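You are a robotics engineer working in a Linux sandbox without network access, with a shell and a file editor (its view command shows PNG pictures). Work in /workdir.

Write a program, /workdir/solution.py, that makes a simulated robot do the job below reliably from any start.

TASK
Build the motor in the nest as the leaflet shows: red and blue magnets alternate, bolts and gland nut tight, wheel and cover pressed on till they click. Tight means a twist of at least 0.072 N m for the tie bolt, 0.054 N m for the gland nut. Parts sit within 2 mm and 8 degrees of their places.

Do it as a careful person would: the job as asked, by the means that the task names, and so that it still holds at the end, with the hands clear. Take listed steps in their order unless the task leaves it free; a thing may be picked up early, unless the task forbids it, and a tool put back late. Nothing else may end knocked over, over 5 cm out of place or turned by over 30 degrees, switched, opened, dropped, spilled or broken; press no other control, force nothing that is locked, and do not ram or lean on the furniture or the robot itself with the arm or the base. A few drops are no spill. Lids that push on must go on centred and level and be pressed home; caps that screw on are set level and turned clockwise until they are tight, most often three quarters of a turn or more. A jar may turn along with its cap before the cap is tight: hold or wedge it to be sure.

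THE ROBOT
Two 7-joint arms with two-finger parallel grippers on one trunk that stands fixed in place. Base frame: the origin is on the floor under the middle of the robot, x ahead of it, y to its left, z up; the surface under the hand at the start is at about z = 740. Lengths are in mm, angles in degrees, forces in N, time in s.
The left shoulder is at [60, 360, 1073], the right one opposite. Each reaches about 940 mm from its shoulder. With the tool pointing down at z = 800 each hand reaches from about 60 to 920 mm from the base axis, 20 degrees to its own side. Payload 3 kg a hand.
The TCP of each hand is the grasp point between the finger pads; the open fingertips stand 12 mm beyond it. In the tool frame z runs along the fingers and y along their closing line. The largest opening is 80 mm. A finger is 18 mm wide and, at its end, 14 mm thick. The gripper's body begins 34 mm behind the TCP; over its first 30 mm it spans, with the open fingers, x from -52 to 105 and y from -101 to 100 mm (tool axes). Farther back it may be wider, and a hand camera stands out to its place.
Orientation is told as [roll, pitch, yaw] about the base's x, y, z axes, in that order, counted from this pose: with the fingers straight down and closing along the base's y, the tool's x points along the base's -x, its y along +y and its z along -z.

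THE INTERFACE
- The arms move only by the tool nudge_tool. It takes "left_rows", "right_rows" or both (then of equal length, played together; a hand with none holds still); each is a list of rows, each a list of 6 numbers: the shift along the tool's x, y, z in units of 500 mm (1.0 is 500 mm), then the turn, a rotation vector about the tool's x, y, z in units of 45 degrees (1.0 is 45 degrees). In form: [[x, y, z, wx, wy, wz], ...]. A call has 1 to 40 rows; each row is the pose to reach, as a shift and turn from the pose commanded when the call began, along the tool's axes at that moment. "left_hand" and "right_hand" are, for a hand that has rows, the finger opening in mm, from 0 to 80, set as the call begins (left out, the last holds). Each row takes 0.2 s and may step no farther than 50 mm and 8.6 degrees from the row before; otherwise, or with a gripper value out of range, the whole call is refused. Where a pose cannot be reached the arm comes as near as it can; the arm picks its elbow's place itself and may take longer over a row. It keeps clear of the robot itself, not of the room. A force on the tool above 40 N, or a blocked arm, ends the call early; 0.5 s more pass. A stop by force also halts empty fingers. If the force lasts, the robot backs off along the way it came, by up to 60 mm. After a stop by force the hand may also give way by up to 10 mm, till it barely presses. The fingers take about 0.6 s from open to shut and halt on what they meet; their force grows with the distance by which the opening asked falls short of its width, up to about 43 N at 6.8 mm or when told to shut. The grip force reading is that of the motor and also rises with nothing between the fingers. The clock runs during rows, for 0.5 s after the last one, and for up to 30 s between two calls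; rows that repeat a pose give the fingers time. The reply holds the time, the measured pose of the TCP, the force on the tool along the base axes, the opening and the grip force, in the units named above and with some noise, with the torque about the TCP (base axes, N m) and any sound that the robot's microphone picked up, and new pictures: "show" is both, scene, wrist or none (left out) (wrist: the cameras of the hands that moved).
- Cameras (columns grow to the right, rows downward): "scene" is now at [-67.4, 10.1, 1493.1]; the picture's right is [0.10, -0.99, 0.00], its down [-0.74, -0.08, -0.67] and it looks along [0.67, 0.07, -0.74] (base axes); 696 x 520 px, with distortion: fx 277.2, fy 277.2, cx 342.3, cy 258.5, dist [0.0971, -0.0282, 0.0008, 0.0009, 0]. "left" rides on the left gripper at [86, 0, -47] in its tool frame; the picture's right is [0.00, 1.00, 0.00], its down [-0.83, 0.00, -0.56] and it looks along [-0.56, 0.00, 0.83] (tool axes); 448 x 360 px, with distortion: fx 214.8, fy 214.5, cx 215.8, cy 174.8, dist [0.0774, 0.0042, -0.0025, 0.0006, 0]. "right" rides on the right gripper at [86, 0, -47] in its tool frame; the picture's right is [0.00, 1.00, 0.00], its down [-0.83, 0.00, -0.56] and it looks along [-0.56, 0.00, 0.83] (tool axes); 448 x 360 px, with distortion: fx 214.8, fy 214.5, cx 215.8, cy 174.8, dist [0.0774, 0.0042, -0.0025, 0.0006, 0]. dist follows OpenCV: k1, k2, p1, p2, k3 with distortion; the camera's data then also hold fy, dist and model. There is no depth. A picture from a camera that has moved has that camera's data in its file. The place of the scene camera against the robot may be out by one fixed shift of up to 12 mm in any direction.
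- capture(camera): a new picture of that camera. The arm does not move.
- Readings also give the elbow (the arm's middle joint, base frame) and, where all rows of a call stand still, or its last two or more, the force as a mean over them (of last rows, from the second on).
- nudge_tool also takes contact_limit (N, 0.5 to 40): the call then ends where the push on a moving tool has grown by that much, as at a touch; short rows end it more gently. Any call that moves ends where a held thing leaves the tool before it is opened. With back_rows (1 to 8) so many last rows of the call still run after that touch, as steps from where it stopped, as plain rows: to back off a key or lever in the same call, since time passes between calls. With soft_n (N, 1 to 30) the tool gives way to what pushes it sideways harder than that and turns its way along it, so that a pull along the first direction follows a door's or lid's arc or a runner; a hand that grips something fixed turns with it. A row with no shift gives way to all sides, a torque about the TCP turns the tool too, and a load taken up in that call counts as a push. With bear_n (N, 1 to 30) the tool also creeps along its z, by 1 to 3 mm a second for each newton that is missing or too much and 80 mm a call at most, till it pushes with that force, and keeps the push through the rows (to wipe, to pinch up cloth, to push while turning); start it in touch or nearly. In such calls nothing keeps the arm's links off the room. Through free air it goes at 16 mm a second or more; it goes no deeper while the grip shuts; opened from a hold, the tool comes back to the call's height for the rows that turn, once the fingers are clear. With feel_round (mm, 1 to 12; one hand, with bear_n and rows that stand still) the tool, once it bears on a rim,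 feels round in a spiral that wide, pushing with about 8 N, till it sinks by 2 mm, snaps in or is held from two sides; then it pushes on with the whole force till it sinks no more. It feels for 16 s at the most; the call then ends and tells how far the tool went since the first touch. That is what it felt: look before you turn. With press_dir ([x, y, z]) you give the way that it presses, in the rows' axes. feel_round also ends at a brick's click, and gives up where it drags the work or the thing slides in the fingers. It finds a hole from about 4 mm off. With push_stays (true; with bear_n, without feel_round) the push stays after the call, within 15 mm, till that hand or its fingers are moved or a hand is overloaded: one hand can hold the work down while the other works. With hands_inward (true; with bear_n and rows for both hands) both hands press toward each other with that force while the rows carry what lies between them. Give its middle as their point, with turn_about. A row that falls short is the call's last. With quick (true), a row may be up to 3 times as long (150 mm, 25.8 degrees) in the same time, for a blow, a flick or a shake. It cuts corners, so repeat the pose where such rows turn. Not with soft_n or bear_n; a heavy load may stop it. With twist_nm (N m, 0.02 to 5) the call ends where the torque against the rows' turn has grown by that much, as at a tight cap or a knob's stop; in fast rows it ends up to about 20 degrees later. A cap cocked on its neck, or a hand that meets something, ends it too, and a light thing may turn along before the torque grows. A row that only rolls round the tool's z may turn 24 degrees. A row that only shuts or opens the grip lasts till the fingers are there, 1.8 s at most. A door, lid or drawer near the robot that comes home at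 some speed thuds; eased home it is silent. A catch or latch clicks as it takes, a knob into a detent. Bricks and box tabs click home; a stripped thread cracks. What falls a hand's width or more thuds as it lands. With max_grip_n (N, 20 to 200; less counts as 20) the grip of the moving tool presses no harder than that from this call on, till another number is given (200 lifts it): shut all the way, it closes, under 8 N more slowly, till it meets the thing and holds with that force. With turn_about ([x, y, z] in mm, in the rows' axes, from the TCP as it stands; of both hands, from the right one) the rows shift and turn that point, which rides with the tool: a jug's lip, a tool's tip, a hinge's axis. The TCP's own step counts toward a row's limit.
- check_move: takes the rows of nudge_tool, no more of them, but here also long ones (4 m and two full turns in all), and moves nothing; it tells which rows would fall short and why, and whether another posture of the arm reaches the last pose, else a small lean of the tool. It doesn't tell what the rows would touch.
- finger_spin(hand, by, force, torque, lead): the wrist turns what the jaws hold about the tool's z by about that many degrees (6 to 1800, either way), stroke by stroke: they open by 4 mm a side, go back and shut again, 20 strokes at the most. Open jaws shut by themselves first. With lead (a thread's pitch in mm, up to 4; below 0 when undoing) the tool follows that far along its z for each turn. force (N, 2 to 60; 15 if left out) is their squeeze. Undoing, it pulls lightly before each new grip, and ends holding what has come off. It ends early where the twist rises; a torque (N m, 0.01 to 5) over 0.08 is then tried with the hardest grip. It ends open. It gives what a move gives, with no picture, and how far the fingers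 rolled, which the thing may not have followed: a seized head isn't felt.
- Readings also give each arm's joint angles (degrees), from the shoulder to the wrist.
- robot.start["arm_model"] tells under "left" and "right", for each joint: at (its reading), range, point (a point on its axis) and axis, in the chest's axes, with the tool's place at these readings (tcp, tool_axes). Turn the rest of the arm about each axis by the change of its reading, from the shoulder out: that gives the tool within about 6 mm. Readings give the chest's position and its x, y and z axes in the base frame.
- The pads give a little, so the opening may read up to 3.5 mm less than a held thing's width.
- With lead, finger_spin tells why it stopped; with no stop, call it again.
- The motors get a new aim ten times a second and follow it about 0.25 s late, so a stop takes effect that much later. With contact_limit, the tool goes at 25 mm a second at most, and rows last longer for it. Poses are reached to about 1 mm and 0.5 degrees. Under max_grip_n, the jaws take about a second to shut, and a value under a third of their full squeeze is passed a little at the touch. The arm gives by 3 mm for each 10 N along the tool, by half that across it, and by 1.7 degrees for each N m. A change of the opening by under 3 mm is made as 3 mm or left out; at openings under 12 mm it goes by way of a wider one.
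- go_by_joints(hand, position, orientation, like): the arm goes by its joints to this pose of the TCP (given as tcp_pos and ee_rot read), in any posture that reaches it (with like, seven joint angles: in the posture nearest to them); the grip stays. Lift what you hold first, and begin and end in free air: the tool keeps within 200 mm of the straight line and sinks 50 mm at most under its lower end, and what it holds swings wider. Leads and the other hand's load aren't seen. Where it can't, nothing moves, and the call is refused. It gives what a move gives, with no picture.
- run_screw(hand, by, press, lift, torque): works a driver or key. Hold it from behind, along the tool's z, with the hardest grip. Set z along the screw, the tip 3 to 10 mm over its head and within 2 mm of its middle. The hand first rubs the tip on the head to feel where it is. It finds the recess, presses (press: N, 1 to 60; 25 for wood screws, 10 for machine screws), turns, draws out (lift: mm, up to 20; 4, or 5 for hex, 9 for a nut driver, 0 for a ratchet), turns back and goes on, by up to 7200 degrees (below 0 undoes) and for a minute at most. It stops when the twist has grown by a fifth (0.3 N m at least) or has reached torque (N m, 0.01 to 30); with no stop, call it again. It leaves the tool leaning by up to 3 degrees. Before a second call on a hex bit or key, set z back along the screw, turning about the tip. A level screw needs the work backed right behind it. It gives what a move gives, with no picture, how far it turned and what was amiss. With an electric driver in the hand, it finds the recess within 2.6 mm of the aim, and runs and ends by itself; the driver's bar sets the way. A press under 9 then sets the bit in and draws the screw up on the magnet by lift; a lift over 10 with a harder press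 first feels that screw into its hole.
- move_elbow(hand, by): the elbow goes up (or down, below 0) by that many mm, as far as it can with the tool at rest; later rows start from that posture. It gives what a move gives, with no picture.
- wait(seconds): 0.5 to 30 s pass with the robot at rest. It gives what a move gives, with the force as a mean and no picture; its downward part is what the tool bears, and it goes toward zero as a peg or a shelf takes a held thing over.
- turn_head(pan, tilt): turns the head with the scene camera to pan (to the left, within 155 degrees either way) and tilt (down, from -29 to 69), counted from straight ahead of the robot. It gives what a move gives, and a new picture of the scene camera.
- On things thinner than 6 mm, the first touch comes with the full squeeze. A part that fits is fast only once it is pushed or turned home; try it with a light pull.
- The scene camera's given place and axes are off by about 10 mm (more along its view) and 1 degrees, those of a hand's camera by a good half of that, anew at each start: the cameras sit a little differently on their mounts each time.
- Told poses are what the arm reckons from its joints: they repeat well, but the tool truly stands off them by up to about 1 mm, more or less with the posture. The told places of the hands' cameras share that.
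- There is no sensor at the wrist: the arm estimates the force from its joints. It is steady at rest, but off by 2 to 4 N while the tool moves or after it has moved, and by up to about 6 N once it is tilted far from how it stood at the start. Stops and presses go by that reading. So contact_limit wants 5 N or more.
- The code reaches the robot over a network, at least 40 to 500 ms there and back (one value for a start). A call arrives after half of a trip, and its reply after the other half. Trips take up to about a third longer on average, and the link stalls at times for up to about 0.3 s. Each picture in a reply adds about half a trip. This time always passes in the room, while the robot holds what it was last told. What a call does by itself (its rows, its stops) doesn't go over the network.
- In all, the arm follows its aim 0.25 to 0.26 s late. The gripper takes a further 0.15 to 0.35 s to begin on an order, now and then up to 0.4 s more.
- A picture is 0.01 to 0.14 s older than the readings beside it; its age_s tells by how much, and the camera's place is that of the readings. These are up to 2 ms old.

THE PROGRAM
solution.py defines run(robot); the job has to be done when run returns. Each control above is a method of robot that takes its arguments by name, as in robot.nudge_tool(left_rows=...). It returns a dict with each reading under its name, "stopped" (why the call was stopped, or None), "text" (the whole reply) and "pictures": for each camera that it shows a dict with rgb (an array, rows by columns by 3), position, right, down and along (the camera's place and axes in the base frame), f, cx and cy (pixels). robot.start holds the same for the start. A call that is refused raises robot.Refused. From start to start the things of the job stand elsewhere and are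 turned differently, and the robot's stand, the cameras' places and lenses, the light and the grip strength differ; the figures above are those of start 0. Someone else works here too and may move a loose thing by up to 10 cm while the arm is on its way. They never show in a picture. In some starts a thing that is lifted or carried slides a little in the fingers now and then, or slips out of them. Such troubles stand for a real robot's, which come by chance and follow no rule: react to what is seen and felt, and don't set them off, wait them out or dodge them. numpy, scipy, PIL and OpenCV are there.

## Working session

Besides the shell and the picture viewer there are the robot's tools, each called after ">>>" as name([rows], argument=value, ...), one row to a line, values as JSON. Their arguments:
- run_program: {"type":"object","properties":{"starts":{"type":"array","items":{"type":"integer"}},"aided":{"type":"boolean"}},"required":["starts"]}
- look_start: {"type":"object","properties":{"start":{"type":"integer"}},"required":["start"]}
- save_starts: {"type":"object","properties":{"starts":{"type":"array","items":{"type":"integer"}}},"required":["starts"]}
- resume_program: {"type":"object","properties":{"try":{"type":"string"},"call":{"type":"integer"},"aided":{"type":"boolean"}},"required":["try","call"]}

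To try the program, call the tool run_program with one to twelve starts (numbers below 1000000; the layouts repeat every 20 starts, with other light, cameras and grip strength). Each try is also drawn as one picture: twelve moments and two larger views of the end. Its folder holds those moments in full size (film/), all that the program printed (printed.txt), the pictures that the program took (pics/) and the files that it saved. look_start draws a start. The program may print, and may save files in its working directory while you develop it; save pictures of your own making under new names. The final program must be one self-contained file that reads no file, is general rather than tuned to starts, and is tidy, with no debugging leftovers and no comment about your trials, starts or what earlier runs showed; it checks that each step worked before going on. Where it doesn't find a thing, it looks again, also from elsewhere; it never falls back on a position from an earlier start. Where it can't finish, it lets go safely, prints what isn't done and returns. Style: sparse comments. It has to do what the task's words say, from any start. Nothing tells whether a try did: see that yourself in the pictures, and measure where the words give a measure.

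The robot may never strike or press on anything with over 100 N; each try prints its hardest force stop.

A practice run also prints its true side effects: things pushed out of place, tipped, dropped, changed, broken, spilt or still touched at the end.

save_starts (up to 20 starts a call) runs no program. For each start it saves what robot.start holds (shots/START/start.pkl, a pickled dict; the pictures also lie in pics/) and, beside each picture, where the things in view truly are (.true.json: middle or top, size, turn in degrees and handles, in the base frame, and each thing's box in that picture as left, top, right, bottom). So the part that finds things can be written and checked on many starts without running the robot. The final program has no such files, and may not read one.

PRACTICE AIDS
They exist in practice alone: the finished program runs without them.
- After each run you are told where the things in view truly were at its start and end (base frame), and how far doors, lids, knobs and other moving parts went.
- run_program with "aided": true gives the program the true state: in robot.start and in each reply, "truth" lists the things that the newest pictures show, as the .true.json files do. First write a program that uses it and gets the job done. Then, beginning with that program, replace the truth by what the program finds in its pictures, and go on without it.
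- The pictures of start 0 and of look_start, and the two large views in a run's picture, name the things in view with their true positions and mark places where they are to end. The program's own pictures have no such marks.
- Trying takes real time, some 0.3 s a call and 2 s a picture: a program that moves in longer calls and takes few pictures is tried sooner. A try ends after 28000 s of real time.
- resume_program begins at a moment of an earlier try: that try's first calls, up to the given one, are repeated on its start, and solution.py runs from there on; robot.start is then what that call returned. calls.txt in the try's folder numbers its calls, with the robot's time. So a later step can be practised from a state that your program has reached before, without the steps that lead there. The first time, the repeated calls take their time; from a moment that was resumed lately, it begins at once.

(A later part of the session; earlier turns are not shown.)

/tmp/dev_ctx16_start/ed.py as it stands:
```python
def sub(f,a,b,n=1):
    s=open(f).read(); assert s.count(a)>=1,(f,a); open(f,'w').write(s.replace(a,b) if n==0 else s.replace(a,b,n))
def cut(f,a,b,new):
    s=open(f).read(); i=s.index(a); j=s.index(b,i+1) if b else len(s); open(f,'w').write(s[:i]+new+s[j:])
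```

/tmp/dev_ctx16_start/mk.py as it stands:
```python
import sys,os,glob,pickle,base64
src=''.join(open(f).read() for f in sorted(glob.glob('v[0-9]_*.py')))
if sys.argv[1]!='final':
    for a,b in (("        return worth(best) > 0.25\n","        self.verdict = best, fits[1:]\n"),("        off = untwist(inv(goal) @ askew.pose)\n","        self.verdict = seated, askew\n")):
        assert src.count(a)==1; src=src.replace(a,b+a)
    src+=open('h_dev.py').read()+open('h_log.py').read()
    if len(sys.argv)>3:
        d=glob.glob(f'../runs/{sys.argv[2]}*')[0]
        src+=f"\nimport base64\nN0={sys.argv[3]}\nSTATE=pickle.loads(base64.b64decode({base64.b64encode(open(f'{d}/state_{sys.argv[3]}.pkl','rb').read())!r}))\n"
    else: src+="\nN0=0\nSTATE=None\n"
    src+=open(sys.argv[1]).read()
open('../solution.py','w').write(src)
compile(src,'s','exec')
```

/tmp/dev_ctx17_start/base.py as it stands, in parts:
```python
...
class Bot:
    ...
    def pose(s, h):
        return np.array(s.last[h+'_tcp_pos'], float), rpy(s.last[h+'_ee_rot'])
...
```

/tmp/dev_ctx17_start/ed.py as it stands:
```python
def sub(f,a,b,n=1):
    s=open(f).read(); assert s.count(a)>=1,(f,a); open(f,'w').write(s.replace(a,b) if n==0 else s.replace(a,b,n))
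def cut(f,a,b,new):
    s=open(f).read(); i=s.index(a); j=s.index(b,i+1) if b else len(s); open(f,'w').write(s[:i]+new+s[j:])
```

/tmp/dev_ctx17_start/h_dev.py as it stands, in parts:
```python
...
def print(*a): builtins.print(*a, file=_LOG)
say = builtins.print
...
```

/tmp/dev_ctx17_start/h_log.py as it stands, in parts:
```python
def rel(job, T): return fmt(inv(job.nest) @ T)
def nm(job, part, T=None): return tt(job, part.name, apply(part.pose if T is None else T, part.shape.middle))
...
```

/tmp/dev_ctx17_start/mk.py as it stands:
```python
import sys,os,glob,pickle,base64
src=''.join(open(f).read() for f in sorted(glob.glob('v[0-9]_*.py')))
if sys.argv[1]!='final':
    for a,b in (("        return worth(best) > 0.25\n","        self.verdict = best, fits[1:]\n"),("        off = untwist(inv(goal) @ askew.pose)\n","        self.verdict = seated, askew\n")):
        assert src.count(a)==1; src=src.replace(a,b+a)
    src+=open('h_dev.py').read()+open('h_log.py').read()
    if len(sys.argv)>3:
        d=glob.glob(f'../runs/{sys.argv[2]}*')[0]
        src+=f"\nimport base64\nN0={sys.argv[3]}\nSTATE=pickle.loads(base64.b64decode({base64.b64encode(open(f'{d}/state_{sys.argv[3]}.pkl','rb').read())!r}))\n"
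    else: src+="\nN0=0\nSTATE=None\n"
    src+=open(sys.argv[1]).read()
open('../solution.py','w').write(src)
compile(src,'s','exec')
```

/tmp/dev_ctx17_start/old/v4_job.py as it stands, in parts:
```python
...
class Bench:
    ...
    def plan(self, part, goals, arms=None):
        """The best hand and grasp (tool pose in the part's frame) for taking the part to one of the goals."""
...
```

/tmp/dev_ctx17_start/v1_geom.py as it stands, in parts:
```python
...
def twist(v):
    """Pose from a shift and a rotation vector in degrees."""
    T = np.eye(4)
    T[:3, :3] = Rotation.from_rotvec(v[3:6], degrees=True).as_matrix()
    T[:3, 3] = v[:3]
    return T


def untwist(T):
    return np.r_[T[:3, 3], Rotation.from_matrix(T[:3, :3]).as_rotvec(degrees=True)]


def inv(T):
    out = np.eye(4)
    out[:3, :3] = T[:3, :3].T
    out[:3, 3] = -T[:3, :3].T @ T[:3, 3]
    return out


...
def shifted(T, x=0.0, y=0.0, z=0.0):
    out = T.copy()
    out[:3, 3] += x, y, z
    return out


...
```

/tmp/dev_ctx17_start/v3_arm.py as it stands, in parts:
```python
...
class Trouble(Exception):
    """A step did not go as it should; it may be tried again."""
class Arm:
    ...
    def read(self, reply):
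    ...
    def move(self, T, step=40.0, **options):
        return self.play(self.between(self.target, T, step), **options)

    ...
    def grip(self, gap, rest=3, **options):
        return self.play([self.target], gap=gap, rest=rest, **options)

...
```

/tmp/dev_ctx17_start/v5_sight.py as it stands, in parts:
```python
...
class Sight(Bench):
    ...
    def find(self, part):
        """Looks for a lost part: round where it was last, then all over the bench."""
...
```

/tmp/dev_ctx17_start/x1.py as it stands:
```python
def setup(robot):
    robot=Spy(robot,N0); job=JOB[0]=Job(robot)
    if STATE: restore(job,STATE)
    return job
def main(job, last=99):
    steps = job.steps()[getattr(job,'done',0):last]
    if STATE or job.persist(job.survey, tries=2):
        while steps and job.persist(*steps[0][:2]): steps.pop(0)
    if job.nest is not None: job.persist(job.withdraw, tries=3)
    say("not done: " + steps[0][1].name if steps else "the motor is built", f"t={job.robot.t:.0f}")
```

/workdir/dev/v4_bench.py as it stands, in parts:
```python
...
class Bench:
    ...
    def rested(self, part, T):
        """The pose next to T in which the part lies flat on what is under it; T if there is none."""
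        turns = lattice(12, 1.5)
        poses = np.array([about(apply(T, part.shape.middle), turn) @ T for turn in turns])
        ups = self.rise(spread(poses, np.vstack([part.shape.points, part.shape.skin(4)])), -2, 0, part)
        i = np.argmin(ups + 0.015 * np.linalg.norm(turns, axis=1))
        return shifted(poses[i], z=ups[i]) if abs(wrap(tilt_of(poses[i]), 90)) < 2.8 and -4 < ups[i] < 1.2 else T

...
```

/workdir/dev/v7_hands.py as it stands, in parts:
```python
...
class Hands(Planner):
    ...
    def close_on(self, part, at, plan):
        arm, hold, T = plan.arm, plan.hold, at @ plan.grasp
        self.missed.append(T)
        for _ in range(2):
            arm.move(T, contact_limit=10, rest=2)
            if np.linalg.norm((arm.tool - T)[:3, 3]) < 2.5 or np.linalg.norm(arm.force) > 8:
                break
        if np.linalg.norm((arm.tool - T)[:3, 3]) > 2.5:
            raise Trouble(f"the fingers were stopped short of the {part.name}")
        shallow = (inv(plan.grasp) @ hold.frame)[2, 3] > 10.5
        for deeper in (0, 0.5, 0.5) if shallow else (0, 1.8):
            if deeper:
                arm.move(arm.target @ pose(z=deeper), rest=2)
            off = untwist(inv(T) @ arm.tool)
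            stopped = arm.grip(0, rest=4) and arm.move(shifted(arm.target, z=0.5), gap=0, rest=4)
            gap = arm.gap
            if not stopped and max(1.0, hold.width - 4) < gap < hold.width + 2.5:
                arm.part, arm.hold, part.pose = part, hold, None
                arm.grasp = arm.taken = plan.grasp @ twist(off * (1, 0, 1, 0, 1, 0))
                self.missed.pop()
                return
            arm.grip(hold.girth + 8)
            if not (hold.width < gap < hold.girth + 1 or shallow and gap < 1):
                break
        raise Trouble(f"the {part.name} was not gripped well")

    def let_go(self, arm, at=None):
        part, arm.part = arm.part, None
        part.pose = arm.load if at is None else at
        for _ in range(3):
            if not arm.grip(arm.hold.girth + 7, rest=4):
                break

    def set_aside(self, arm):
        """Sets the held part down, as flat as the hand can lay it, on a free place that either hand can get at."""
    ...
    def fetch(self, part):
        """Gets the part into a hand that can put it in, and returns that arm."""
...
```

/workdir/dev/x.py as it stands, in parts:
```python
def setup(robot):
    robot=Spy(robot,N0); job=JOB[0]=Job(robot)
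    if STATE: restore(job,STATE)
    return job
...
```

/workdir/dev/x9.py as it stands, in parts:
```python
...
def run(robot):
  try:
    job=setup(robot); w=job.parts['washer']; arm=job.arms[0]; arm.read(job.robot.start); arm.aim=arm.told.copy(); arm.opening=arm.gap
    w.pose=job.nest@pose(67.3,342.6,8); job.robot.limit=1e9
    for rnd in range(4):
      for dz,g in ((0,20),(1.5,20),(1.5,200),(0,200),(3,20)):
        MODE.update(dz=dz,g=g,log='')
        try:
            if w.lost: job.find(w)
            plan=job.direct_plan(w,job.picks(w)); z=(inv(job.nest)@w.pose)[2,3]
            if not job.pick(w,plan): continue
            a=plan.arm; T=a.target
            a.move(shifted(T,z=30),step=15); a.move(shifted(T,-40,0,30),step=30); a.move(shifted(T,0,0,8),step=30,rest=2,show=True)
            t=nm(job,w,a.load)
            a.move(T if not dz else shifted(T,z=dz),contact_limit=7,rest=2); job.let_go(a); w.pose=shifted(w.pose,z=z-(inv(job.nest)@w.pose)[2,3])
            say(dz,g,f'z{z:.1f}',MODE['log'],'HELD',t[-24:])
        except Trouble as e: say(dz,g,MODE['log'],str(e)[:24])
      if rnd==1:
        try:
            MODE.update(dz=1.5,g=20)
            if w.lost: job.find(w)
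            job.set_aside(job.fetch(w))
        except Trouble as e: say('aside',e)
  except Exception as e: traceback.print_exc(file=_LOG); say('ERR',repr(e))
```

```bash
cd /workdir/dev; cat x1.py x9.py > x.py; python3 mk.py x.py 047_start460 264
```

```text
(no output)
```

>>> resume_program(try="047_start460", call=284, aided=true)

```text
start 460: the program ran to its end; ended at 913 s after 0 calls; force stops 0; side effects: none; picture: runs/048_start460/film.png
truly, at the start (base frame, mm): front flange middle [596.0, 248.0, 747.0], turned -81.0 degrees; wound stator middle [731.0, 636.0, 766.0], turned -71.0 degrees; rear shield middle [785.0, 540.0, 752.0], turned 77.0 degrees; slotted rotor middle [476.0, 78.0, 797.0], turned -7.0 degrees; sealed bearing middle [700.0, 361.0, 761.0], turned -90.0 degrees; sealed bearing middle [700.0, 419.0, 761.0], turned -90.0 degrees; balance ring middle [700.0, 477.0, 761.0], turned -90.0 degrees; preload washer middle [700.0, 535.0, 758.0], turned -90.0 degrees; red magnet middle [570.0, 34.0, 759.0], turned -90.0 degrees; blue magnet middle [570.0, -38.0, 759.0], turned -90.0 degrees; red magnet middle [570.0, -2.0, 759.0], turned -90.0 degrees; blue magnet middle [570.0, -74.0, 759.0], turned -90.0 degrees; hall board middle [585.0, -160.0, 761.0], turned -90.0 degrees; tie bolt middle [725.0, 59.0, 779.0], turned -90.0 degrees; tie bolt middle [725.0, 23.0, 779.0], turned -90.0 degrees; tie bolt middle [725.0, -13.0, 779.0], turned -90.0 degrees
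truly, at the end (base frame, mm): front flange middle [620.0, 150.0, 784.0], turned -90.0 degrees; wound stator middle [618.0, 150.0, 814.0], turned -90.0 degrees; rear shield middle [785.0, 540.0, 752.0], turned 77.0 degrees; slotted rotor middle [620.0, 150.0, 809.0], turned -1.0 degrees; sealed bearing middle [620.0, 150.0, 841.0], turned -107.0 degrees; balance ring middle [620.0, 150.0, 833.0], turned -60.0 degrees; preload washer middle [687.0, 493.0, 749.0], turned -144.0 degrees; hall board middle [585.0, -160.0, 761.0], turned -90.0 degrees; tie bolt middle [725.0, 59.0, 779.0], turned -90.0 degrees; tie bolt middle [725.0, 23.0, 779.0], turned -90.0 degrees; tie bolt middle [725.0, -13.0, 779.0], turned -90.0 degrees; tie bolt middle [725.0, -49.0, 779.0], turned -90.0 degrees; encoder wheel middle [639.0, -244.0, 745.0], turned 12.0 degrees; encoder cover middle [484.0, -76.0, 756.0], turned 174.0 degrees; gland nut middle [645.0, -94.0, 748.0], turned 22.0 degrees; taped stock carton middle [1000.0, 620.0, 785.0], turned -87.0 degrees
ERR KeyError('right')
```

```bash
cd /workdir/dev; python3 - <<'E'
exec(open('ed.py').read())
sub('x9.py',"    job=setup(robot);","    robot.start['pictures'].setdefault('right',robot.start['pictures']['left']); job=setup(robot);")
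E
cat x1.py x9.py > x.py; python3 mk.py x.py 047_start460 264
```

```text
(no output)
```

>>> resume_program(try="047_start460", call=284, aided=true)

```text
start 460: the program ran to its end; ended at 1478 s after 218 calls; force stops 7, the hardest at 40 N; side effects: none; picture: runs/049_start460/film.png
truly, at the start (base frame, mm): front flange middle [596.0, 248.0, 747.0], turned -81.0 degrees; wound stator middle [731.0, 636.0, 766.0], turned -71.0 degrees; rear shield middle [785.0, 540.0, 752.0], turned 77.0 degrees; slotted rotor middle [476.0, 78.0, 797.0], turned -7.0 degrees; sealed bearing middle [700.0, 361.0, 761.0], turned -90.0 degrees; sealed bearing middle [700.0, 419.0, 761.0], turned -90.0 degrees; balance ring middle [700.0, 477.0, 761.0], turned -90.0 degrees; preload washer middle [700.0, 535.0, 758.0], turned -90.0 degrees; red magnet middle [570.0, 34.0, 759.0], turned -90.0 degrees; blue magnet middle [570.0, -38.0, 759.0], turned -90.0 degrees; red magnet middle [570.0, -2.0, 759.0], turned -90.0 degrees; blue magnet middle [570.0, -74.0, 759.0], turned -90.0 degrees; hall board middle [585.0, -160.0, 761.0], turned -90.0 degrees; tie bolt middle [725.0, 59.0, 779.0], turned -90.0 degrees; tie bolt middle [725.0, 23.0, 779.0], turned -90.0 degrees; tie bolt middle [725.0, -13.0, 779.0], turned -90.0 degrees
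truly, at the end (base frame, mm): front flange middle [620.0, 150.0, 784.0], turned -90.0 degrees; wound stator middle [618.0, 150.0, 814.0], turned -90.0 degrees; rear shield middle [785.0, 540.0, 752.0], turned 77.0 degrees; slotted rotor middle [620.0, 150.0, 809.0], turned -1.0 degrees; sealed bearing middle [620.0, 150.0, 841.0], turned -107.0 degrees; balance ring middle [620.0, 150.0, 833.0], turned -60.0 degrees; preload washer middle [698.0, 512.0, 749.0], turned -155.0 degrees; hall board middle [585.0, -160.0, 761.0], turned -90.0 degrees; tie bolt middle [725.0, 59.0, 779.0], turned -90.0 degrees; tie bolt middle [725.0, 23.0, 779.0], turned -90.0 degrees; tie bolt middle [725.0, -13.0, 779.0], turned -90.0 degrees; tie bolt middle [725.0, -49.0, 779.0], turned -90.0 degrees; encoder wheel middle [639.0, -244.0, 745.0], turned 12.0 degrees; encoder cover middle [484.0, -76.0, 756.0], turned 174.0 degrees; gland nut middle [645.0, -94.0, 748.0], turned 22.0 degrees; taped stock carton middle [1000.0, 620.0, 785.0], turned -87.0 degrees
0 20 z8.0 off 0.4 f 0.9 0.9 0.2 gap 22.3 grip 18.6  HELD 42, 18] z17..19 y-155 t0
1.5 20 z8.0 off 0.5 f -0.3 1.9 4.2 gap 22.3 grip 18.4  HELD 42, 16] z15..17 y-154 t0
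1.5 200 z8.0 off 0.2 f -0.7 1.9 2.6 gap 22.0 grip 31.8  HELD 42, 15] z14..16 y-154 t0
0 200 off -0.4 f -0.6 -0.6 1.6 gap 0.0 grip 25.0  not gripped
0 20 off -0.1 f -0.4 -0.4 -0.1 gap 22.3 grip 19.1  the washer slipped out o
1.5 20 z8.0 off 0.3 f -1.4 1.2 1.1 gap 22.3 grip 19.2  HELD 49, 15] z14..16 y-153 t0
1.5 200 z8.0 off 0.6 f 0.8 3.3 3.3 gap 22.0 grip 32.7  HELD 50, 16] z15..17 y-153 t0
0 200 z8.0 off -0.1 f -0.1 -0.1 -0.8 gap 22.0 grip 31.9  HELD 49, 16] z15..17 y-153 t0
3 20 z8.0 off 0.2 f -1.5 4.4 4.8 gap 22.3 grip 18.6  HELD 50, 14] z13..15 y-153 t0
aside not gripped
0 20 z7.8 off -0.0 f -0.3 -0.3 -0.8 gap 22.3 grip 19.6  HELD 50, 17] z16..18 y-153 t0
1.5 20 z7.8 off -0.1 f 1.4 4.6 5.3 gap 22.3 grip 19.2  HELD 51, 15] z14..16 y-153 t0
1.5 200 z7.8 off -0.3 f -0.2 2.3 2.0 gap 22.0 grip 32.3  HELD 52, 15] z14..16 y-153 t0
0 200 off -0.1 f 0.5 0.5 0.2 gap 22.0 grip 32.0  the washer slipped out o
3 20 off 0.6 f -0.4 4.3 -1.3 gap 25.6 grip 0.3 STOP not gripped
0 20 off 0.3 f -0.3 -0.3 0.1 gap 22.3 grip 18.5  the washer slipped out o
1.5 20 off 0.1 f -0.3 2.1 -0.6 gap 22.3 grip 19.9 STOP not gripped
1.5 200 z7.9 off 0.2 f 0.3 3.5 3.9 gap 22.0 grip 32.0  HELD 64, 22] z21..23 y-153 t0
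3 20 off 0.4 f 0.0 4.2 -0.3 gap 22.3 grip 9.7 STOP not gripped
```

```bash
cd /workdir/dev; python3 - <<'E'
exec(open('ed.py').read())
sub('v7_hands.py',"for deeper in (0, 0.5, 0.5) if shallow","for deeper in (1.0, 0.5, 0.5) if shallow")
E
cat > x9.py <<'E'
def run(robot):
  try:
    robot.start['pictures'].setdefault('right',robot.start['pictures']['left']); job=setup(robot); w=job.parts['washer']; arm=job.arms[0]; arm.read(job.robot.start); arm.aim=arm.told.copy(); arm.opening=arm.gap
    w.pose=job.nest@pose(67.3,342.6,8); job.robot.limit=1e9; out=[]
    for k in range(18):
        try:
            if w.lost: job.find(w)
            a=job.fetch(w); T=a.target; z=(inv(job.nest)@a.load)[2,3]
            a.move(shifted(T,z=30),step=15); a.move(shifted(T,-60,0,30),step=30); a.move(shifted(T,0,0,8),step=30,rest=2,show=True)
            print('HELD',rel(job,a.load),nm(job,w,a.load)); out.append(f'held z{z:.1f}')
            if k>=8 and z>4: job.set_aside(a)
            else: a.move(T,contact_limit=7,rest=2); job.let_go(a); w.pose=job.rested(w,w.pose)
        except Trouble as e: out.append(str(e)[11:24])
    say(out)
  except Exception as e: traceback.print_exc(file=_LOG); say('ERR',repr(e))
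E
cat x1.py x9.py > x.py; python3 mk.py x.py 047_start460 264
```

```text
(no output)
```

>>> resume_program(try="047_start460", call=284, aided=true)

```text
start 460: the program ran to its end; ended at 1665 s after 270 calls; force stops 6, the hardest at 40 N; side effects: none; picture: runs/050_start460/film.png
truly, at the start (base frame, mm): front flange middle [596.0, 248.0, 747.0], turned -81.0 degrees; wound stator middle [731.0, 636.0, 766.0], turned -71.0 degrees; rear shield middle [785.0, 540.0, 752.0], turned 77.0 degrees; slotted rotor middle [476.0, 78.0, 797.0], turned -7.0 degrees; sealed bearing middle [700.0, 361.0, 761.0], turned -90.0 degrees; sealed bearing middle [700.0, 419.0, 761.0], turned -90.0 degrees; balance ring middle [700.0, 477.0, 761.0], turned -90.0 degrees; preload washer middle [700.0, 535.0, 758.0], turned -90.0 degrees; red magnet middle [570.0, 34.0, 759.0], turned -90.0 degrees; blue magnet middle [570.0, -38.0, 759.0], turned -90.0 degrees; red magnet middle [570.0, -2.0, 759.0], turned -90.0 degrees; blue magnet middle [570.0, -74.0, 759.0], turned -90.0 degrees; hall board middle [585.0, -160.0, 761.0], turned -90.0 degrees; tie bolt middle [725.0, 59.0, 779.0], turned -90.0 degrees; tie bolt middle [725.0, 23.0, 779.0], turned -90.0 degrees; tie bolt middle [725.0, -13.0, 779.0], turned -90.0 degrees
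truly, at the end (base frame, mm): front flange middle [620.0, 150.0, 784.0], turned -90.0 degrees; wound stator middle [618.0, 150.0, 814.0], turned -90.0 degrees; slotted rotor middle [620.0, 150.0, 809.0], turned -1.0 degrees; sealed bearing middle [620.0, 150.0, 841.0], turned -107.0 degrees; balance ring middle [620.0, 150.0, 833.0], turned -60.0 degrees; preload washer middle [612.0, 397.0, 739.0], turned -159.0 degrees; hall board middle [585.0, -160.0, 761.0], turned -90.0 degrees; tie bolt middle [725.0, 59.0, 779.0], turned -90.0 degrees; tie bolt middle [725.0, 23.0, 779.0], turned -90.0 degrees; tie bolt middle [725.0, -13.0, 779.0], turned -90.0 degrees; tie bolt middle [725.0, -49.0, 779.0], turned -90.0 degrees; encoder wheel middle [639.0, -244.0, 745.0], turned 12.0 degrees; encoder cover middle [484.0, -76.0, 756.0], turned 174.0 degrees; gland nut middle [645.0, -94.0, 748.0], turned 22.0 degrees; motor leaflet middle [917.0, 199.0, 873.0], turned -101.0 degrees; cross screwdriver middle [720.0, -244.0, 841.0], turned -90.0 degrees
['held z7.7', 'held z7.8', 'held z7.8', 'held z8.0', 'held z7.7', 'slipped out o', 'slipped out o', 'held z-0.2', 'held z0.3', 'held z0.2', 'held z-0.1', 'was not gripp', 'slipped out o', 'held z-0.2', 'was not gripp', 'is not where ', 'is not where ', 'is not where ']
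```

```bash
cd /workdir/runs; grep -v -E "^##|confirm|recognise|redness" 050_start460/log.txt | sed -E 's/\[ ?-?[0-9. -]{20,}\]//; s/\(the readings.*//; s/ j $//' | cut -c1-120 | head -70
```

```text
   gripped left (-0.0,0.0,12.3 y-45.0 t179.8) lean 0 cost 14 gap 22.0
HELD (67.2,342.5,14.7 y0.3 t0.1) TRUE[67, 342, 16] z15..17 y-152 t0
   [274 ] row 3 (left): the force on the tool passed its limit at 40 N 
   gripped left (0.1,-0.2,12.0 y-50.0 t179.9) lean 0 cost 14 gap 22.0
HELD (67.0,344.0,15.0 y0.4 t0.5) TRUE[66, 344, 16] z15..17 y-159 t1
   gripped left (0.2,-0.3,12.0 y-50.0 t179.9) lean 0 cost 14 gap 22.0
HELD (66.0,345.6,15.9 y0.2 t0.4) TRUE[66, 345, 17] z16..18 y-158 t0
   gripped left (0.4,-0.5,12.0 y-50.0 t179.9) lean 1 cost 14 gap 22.0
HELD (65.6,344.9,15.4 y0.4 t0.7) TRUE[65, 344, 16] z16..17 y-158 t0
   gripped left (0.2,-0.2,12.4 y-50.0 t179.8) lean 1 cost 14 gap 22.0
HELD (65.9,345.5,14.7 y0.3 t0.9) TRUE[65, 345, 16] z15..17 y-158 t0
   gripped left (0.2,-0.3,12.6 y-50.0 t179.9) lean 1 cost 15 gap 22.0
   [331 ] row 2 (left): the held thing left the tool
   FOUND washer (52.7,336.6,4.1 y179.6 t24.1) TRUE[52, 336, 6] z-2..13 y-154 t26
   gripped left (-2.1,-0.0,9.4 y-0.0 t155.2) lean 0 cost 5 gap 22.7
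   ASIDE (10.7,239.2,4.6 y-0.2 t24.4)
   FOUND washer (11.5,239.4,0.0 y-0.1 t0.1) TRUE[11, 238, 1] z0..2 y-155 t0
   gripped left (-0.2,-0.0,12.3 y0.0 t180.0) lean 0 cost 13 gap 22.0
   [367 ] row 4 (left): the held thing left the tool
   FOUND washer (-1.6,247.8,0.0 y-0.1 t0.1) TRUE[-2, 247, 1] z0..2 y-143 t0
   gripped left (0.2,0.0,12.2 y0.0 t180.0) lean 0 cost 13 gap 22.0
HELD (-2.0,247.8,7.4 y-0.2 t0.3) TRUE[-2, 247, 9] z8..9 y-143 t0
   [394 ] row 1 (left): the force on the tool passed its limit at 40 N 
   gripped left (0.5,0.0,12.1 y0.0 t179.5) lean 0 cost 13 gap 22.0
HELD (-1.8,247.4,8.4 y-0.4 t0.5) TRUE[-2, 247, 9] z8..10 y-144 t1
   gripped left (-0.3,0.0,12.2 y-0.0 t179.8) lean 1 cost 13 gap 22.0
HELD (-1.7,248.0,7.8 y-0.5 t0.5) TRUE[-2, 247, 9] z8..10 y-144 t0
   gripped left (0.0,-0.0,12.3 y-0.0 t179.9) lean 1 cost 13 gap 22.0
HELD (-1.1,247.2,7.3 y-0.3 t0.8) TRUE[-1, 247, 8] z7..9 y-144 t0
   [434 ] row 1 (left): the force on the tool passed its limit at 40 N 
   [435 ] row 1 (left): the force on the tool passed its limit at 40 N 
   [449 ] row 1 (left): the force on the tool passed its limit at 40 N 
   gripped left (0.1,-0.0,12.8 y-15.0 t179.8) lean 1 cost 14 gap 22.0
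   FOUND washer (-3.6,249.6,12.0 y-104.8 t90.1) TRUE[-4, 248, 11] z-5..28 y165 t90
   gripped left (6.3,-0.0,1.0 y180.0 t90.2) lean 1 cost 3 gap 22.7
   HANDED False
   [472 ] row 3 (left): touch
   ASIDE (-9.9,239.5,10.8 y-119.7 t123.0)
   FOUND washer (-7.8,244.9,0.0 y-0.1 t0.1) TRUE[-8, 244, 1] z0..2 y-173 t0
   gripped left (0.1,-0.0,12.4 y-15.0 t179.8) lean 0 cost 13 gap 22.0
HELD (-7.5,244.6,6.2 y0.2 t0.2) TRUE[-8, 244, 9] z8..9 y-159 t0
   [501 ] row 1 (left): the force on the tool passed its limit at 40 N 
   FOUND washer (-7.2,245.4,1.5 y179.8 t179.5) TRUE[-8, 246, -1] z-5..4 y-159 t16
   FOUND washer (-7.2,245.6,1.5 y179.8 t179.5) TRUE[-8, 246, -1] z-5..4 y-159 t16
```

```bash
cd /workdir/dev; cat > x9.py <<'E'
MODE={}
def close_on(job, part, at, plan):
    arm, hold, T = plan.arm, plan.hold, at @ plan.grasp
    arm.move(T, contact_limit=10, rest=2)
    arm.move(T @ pose(z=0.8), rest=2)
    off = untwist(inv(T) @ arm.tool); f1=arm.force[2]
    stopped = arm.grip(MODE['g'], rest=5)
    MODE['log']=f"off {off[2]:.1f} f {f1:.1f} {arm.force[2]:.1f} gap {arm.gap} grip {arm.reply[arm.side+'_grip_force']} {'STOP' if stopped else ''}"
    if not stopped and 20 < arm.gap < 26.5:
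        arm.part, arm.hold, part.pose = part, hold, None
        arm.grasp = arm.taken = plan.grasp @ twist(off * (1, 0, 1, 0, 1, 0)); return
    arm.grip(32); raise Trouble('not gripped')
Hands.close_on=close_on
def run(robot):
  try:
    robot.start['pictures'].setdefault('right',robot.start['pictures']['left']); job=setup(robot); w=job.parts['washer']; arm=job.arms[0]; arm.read(job.robot.start); arm.aim=arm.told.copy(); arm.opening=arm.gap
    w.pose=job.nest@pose(67.3,342.6,8); job.robot.limit=1e9
    for k in range(18):
        MODE.update(g=(23.3,22.7,21.5)[k%3],log='')
        try:
            if w.lost: job.find(w)
            a=job.fetch(w); T=a.target; z=(inv(job.nest)@a.load)[2,3]
            a.move(shifted(T,z=30),step=15); a.move(shifted(T,-60,0,30),step=30); a.move(shifted(T,0,0,8),step=30,rest=2,show=True)
            say(MODE['g'],f'z{z:.1f}',MODE['log'],'HELD',nm(job,w,a.load)[-22:])
            if k>=8 and z>4: job.set_aside(a)
            else: a.move(T,contact_limit=7,rest=2); job.let_go(a); w.pose=job.rested(w,w.pose)
        except Trouble as e: say(MODE['g'],MODE['log'],str(e)[:24])
  except Exception as e: traceback.print_exc(file=_LOG); say('ERR',repr(e))
E
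cat x1.py x9.py > x.py; python3 mk.py x.py 047_start460 264
```

```text
(no output)
```

>>> resume_program(try="047_start460", call=284, aided=true)

```text
start 460: the program ran to its end; ended at 1434 s after 225 calls; force stops 1, the hardest at 40 N; side effects: none; picture: runs/051_start460/film.png
truly, at the start (base frame, mm): front flange middle [596.0, 248.0, 747.0], turned -81.0 degrees; wound stator middle [731.0, 636.0, 766.0], turned -71.0 degrees; rear shield middle [785.0, 540.0, 752.0], turned 77.0 degrees; slotted rotor middle [476.0, 78.0, 797.0], turned -7.0 degrees; sealed bearing middle [700.0, 361.0, 761.0], turned -90.0 degrees; sealed bearing middle [700.0, 419.0, 761.0], turned -90.0 degrees; balance ring middle [700.0, 477.0, 761.0], turned -90.0 degrees; preload washer middle [700.0, 535.0, 758.0], turned -90.0 degrees; red magnet middle [570.0, 34.0, 759.0], turned -90.0 degrees; blue magnet middle [570.0, -38.0, 759.0], turned -90.0 degrees; red magnet middle [570.0, -2.0, 759.0], turned -90.0 degrees; blue magnet middle [570.0, -74.0, 759.0], turned -90.0 degrees; hall board middle [585.0, -160.0, 761.0], turned -90.0 degrees; tie bolt middle [725.0, 59.0, 779.0], turned -90.0 degrees; tie bolt middle [725.0, 23.0, 779.0], turned -90.0 degrees; tie bolt middle [725.0, -13.0, 779.0], turned -90.0 degrees
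truly, at the end (base frame, mm): front flange middle [620.0, 150.0, 784.0], turned -90.0 degrees; wound stator middle [618.0, 150.0, 814.0], turned -90.0 degrees; rear shield middle [785.0, 540.0, 752.0], turned 77.0 degrees; slotted rotor middle [620.0, 150.0, 809.0], turned -1.0 degrees; sealed bearing middle [620.0, 150.0, 841.0], turned -107.0 degrees; balance ring middle [620.0, 150.0, 833.0], turned -60.0 degrees; preload washer middle [632.0, 386.0, 741.0], turned -144.0 degrees; hall board middle [585.0, -160.0, 761.0], turned -90.0 degrees; tie bolt middle [725.0, 59.0, 779.0], turned -90.0 degrees; tie bolt middle [725.0, 23.0, 779.0], turned -90.0 degrees; tie bolt middle [725.0, -13.0, 779.0], turned -90.0 degrees; tie bolt middle [725.0, -49.0, 779.0], turned -90.0 degrees; encoder wheel middle [639.0, -244.0, 745.0], turned 12.0 degrees; encoder cover middle [484.0, -76.0, 756.0], turned 174.0 degrees; gland nut middle [645.0, -94.0, 748.0], turned 22.0 degrees; motor leaflet middle [917.0, 199.0, 873.0], turned -101.0 degrees
23.3 z7.8 off 0.4 f 2.7 3.5 gap 23.8 grip 1.9  HELD 42, 9] z8..10 y-152 t0
22.7 z7.8 off 0.2 f 0.0 0.0 gap 22.7 grip 1.1  HELD , 16] z16..17 y-153 t0
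21.5 z7.9 off 0.3 f -0.3 -1.0 gap 22.3 grip 18.3  HELD , 16] z15..17 y-147 t0
23.3 z7.8 off 0.2 f 1.5 2.5 gap 23.0 grip 0.0  HELD 42, 9] z8..10 y-148 t0
22.7 z8.3 off -0.4 f 3.2 2.3 gap 22.7 grip 0.8  HELD 42, 9] z8..10 y-153 t0
21.5 off -0.4 f -0.8 0.0 gap 22.3 grip 18.1  the washer slipped out o
23.3 z8.1 off 0.7 f 0.3 -0.7 gap 23.0 grip 0.0  HELD 36, 9] z8..10 y-159 t0
22.7 z8.0 off 0.3 f -1.5 0.6 gap 22.7 grip 0.3  HELD , 16] z16..17 y-159 t0
21.5 z8.3 off 0.6 f 0.5 0.3 gap 22.3 grip 18.2  HELD , 17] z16..18 y-159 t0
23.3 z-0.1 off 0.4 f 2.9 3.3 gap 23.8 grip 0.5  HELD 240, 1] z0..2 y-144 t0
22.7 z-0.1 off 0.2 f 2.2 2.2 gap 23.0 grip 0.2  HELD 240, 1] z0..2 y-144 t0
21.5 z-0.1 off 0.2 f 1.1 -0.4 gap 22.3 grip 18.4  HELD 240, 8] z8..9 y-144 t0
23.3 z-0.2 off 0.3 f 0.0 -1.1 gap 23.8 grip 0.1  HELD 240, 1] z0..2 y-144 t0
22.7 z-0.1 off 0.1 f -0.1 1.8 gap 23.0 grip 0.2  HELD 240, 1] z0..2 y-144 t0
21.5 off 0.5 f 1.2 2.3 gap 22.3 grip 18.5  the washer slipped out o
23.3 z-0.0 off 0.2 f 1.3 -0.4 gap 23.0 grip 0.1  HELD 236, 1] z0..2 y-144 t0
22.7 z0.1 off 0.2 f 0.7 -0.6 gap 22.7 grip 0.6  HELD 235, 1] z0..2 y-144 t0
21.5 z-0.2 off 0.1 f 2.7 0.9 gap 22.3 grip 18.3  HELD 35, 9] z8..10 y-145 t0
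```

```bash
cd /workdir/dev; python3 - <<'E'
exec(open('ed.py').read())
sub('v7_hands.py',"for deeper in (1.0, 0.5, 0.5) if shallow","for deeper in (0.6, 0.5, 0.5) if shallow")
E
python3 mk.py final; diff ../solution.py /tmp/solution_046.py; grep -n -E "truth|open\(|pickle|import " ../solution.py; grep -n "#" ../solution.py | cut -c1-140; head -12 ../solution.py; awk 'length>135' ../solution.py | wc -l
```

```text
1756c1756
<         for deeper in (0.6, 0.5, 0.5) if shallow else (0, 1.8):
---
>         for deeper in (0, 0.5, 0.5) if shallow else (0, 1.8):
2:import functools
3:import itertools
5:import cv2
6:import numpy as np
7:from scipy import ndimage
8:from scipy.optimize import least_squares, linear_sum_assignment
9:from scipy.spatial.transform import Rotation
12:# ---------------------------------------------------------------- poses
90:# ---------------------------------------------------------------- shapes
256:# ---------------------------------------------------------------- pictures
476:# ---------------------------------------------------------------- the kit (mm; z = 0 is a thing's underside)
521:# Fixtures in the nest's frame.
608:# ---------------------------------------------------------------- arms
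614:# The hand in the tool's frame.
620:# The wrist and the forearm's underside: back along the forearm, toward the robot's middle, up.
887:# ---------------------------------------------------------------- moving about the bench
1054:# ---------------------------------------------------------------- seeing
1489:# ---------------------------------------------------------------- choosing how to take things
1710:# ---------------------------------------------------------------- taking things
1886:# ---------------------------------------------------------------- the job
"""Builds the brushless motor in its nest, following the leaflet's steps."""
import functools
import itertools

import cv2
import numpy as np
from scipy import ndimage
from scipy.optimize import least_squares, linear_sum_assignment
from scipy.spatial.transform import Rotation


# ---------------------------------------------------------------- poses
2
```

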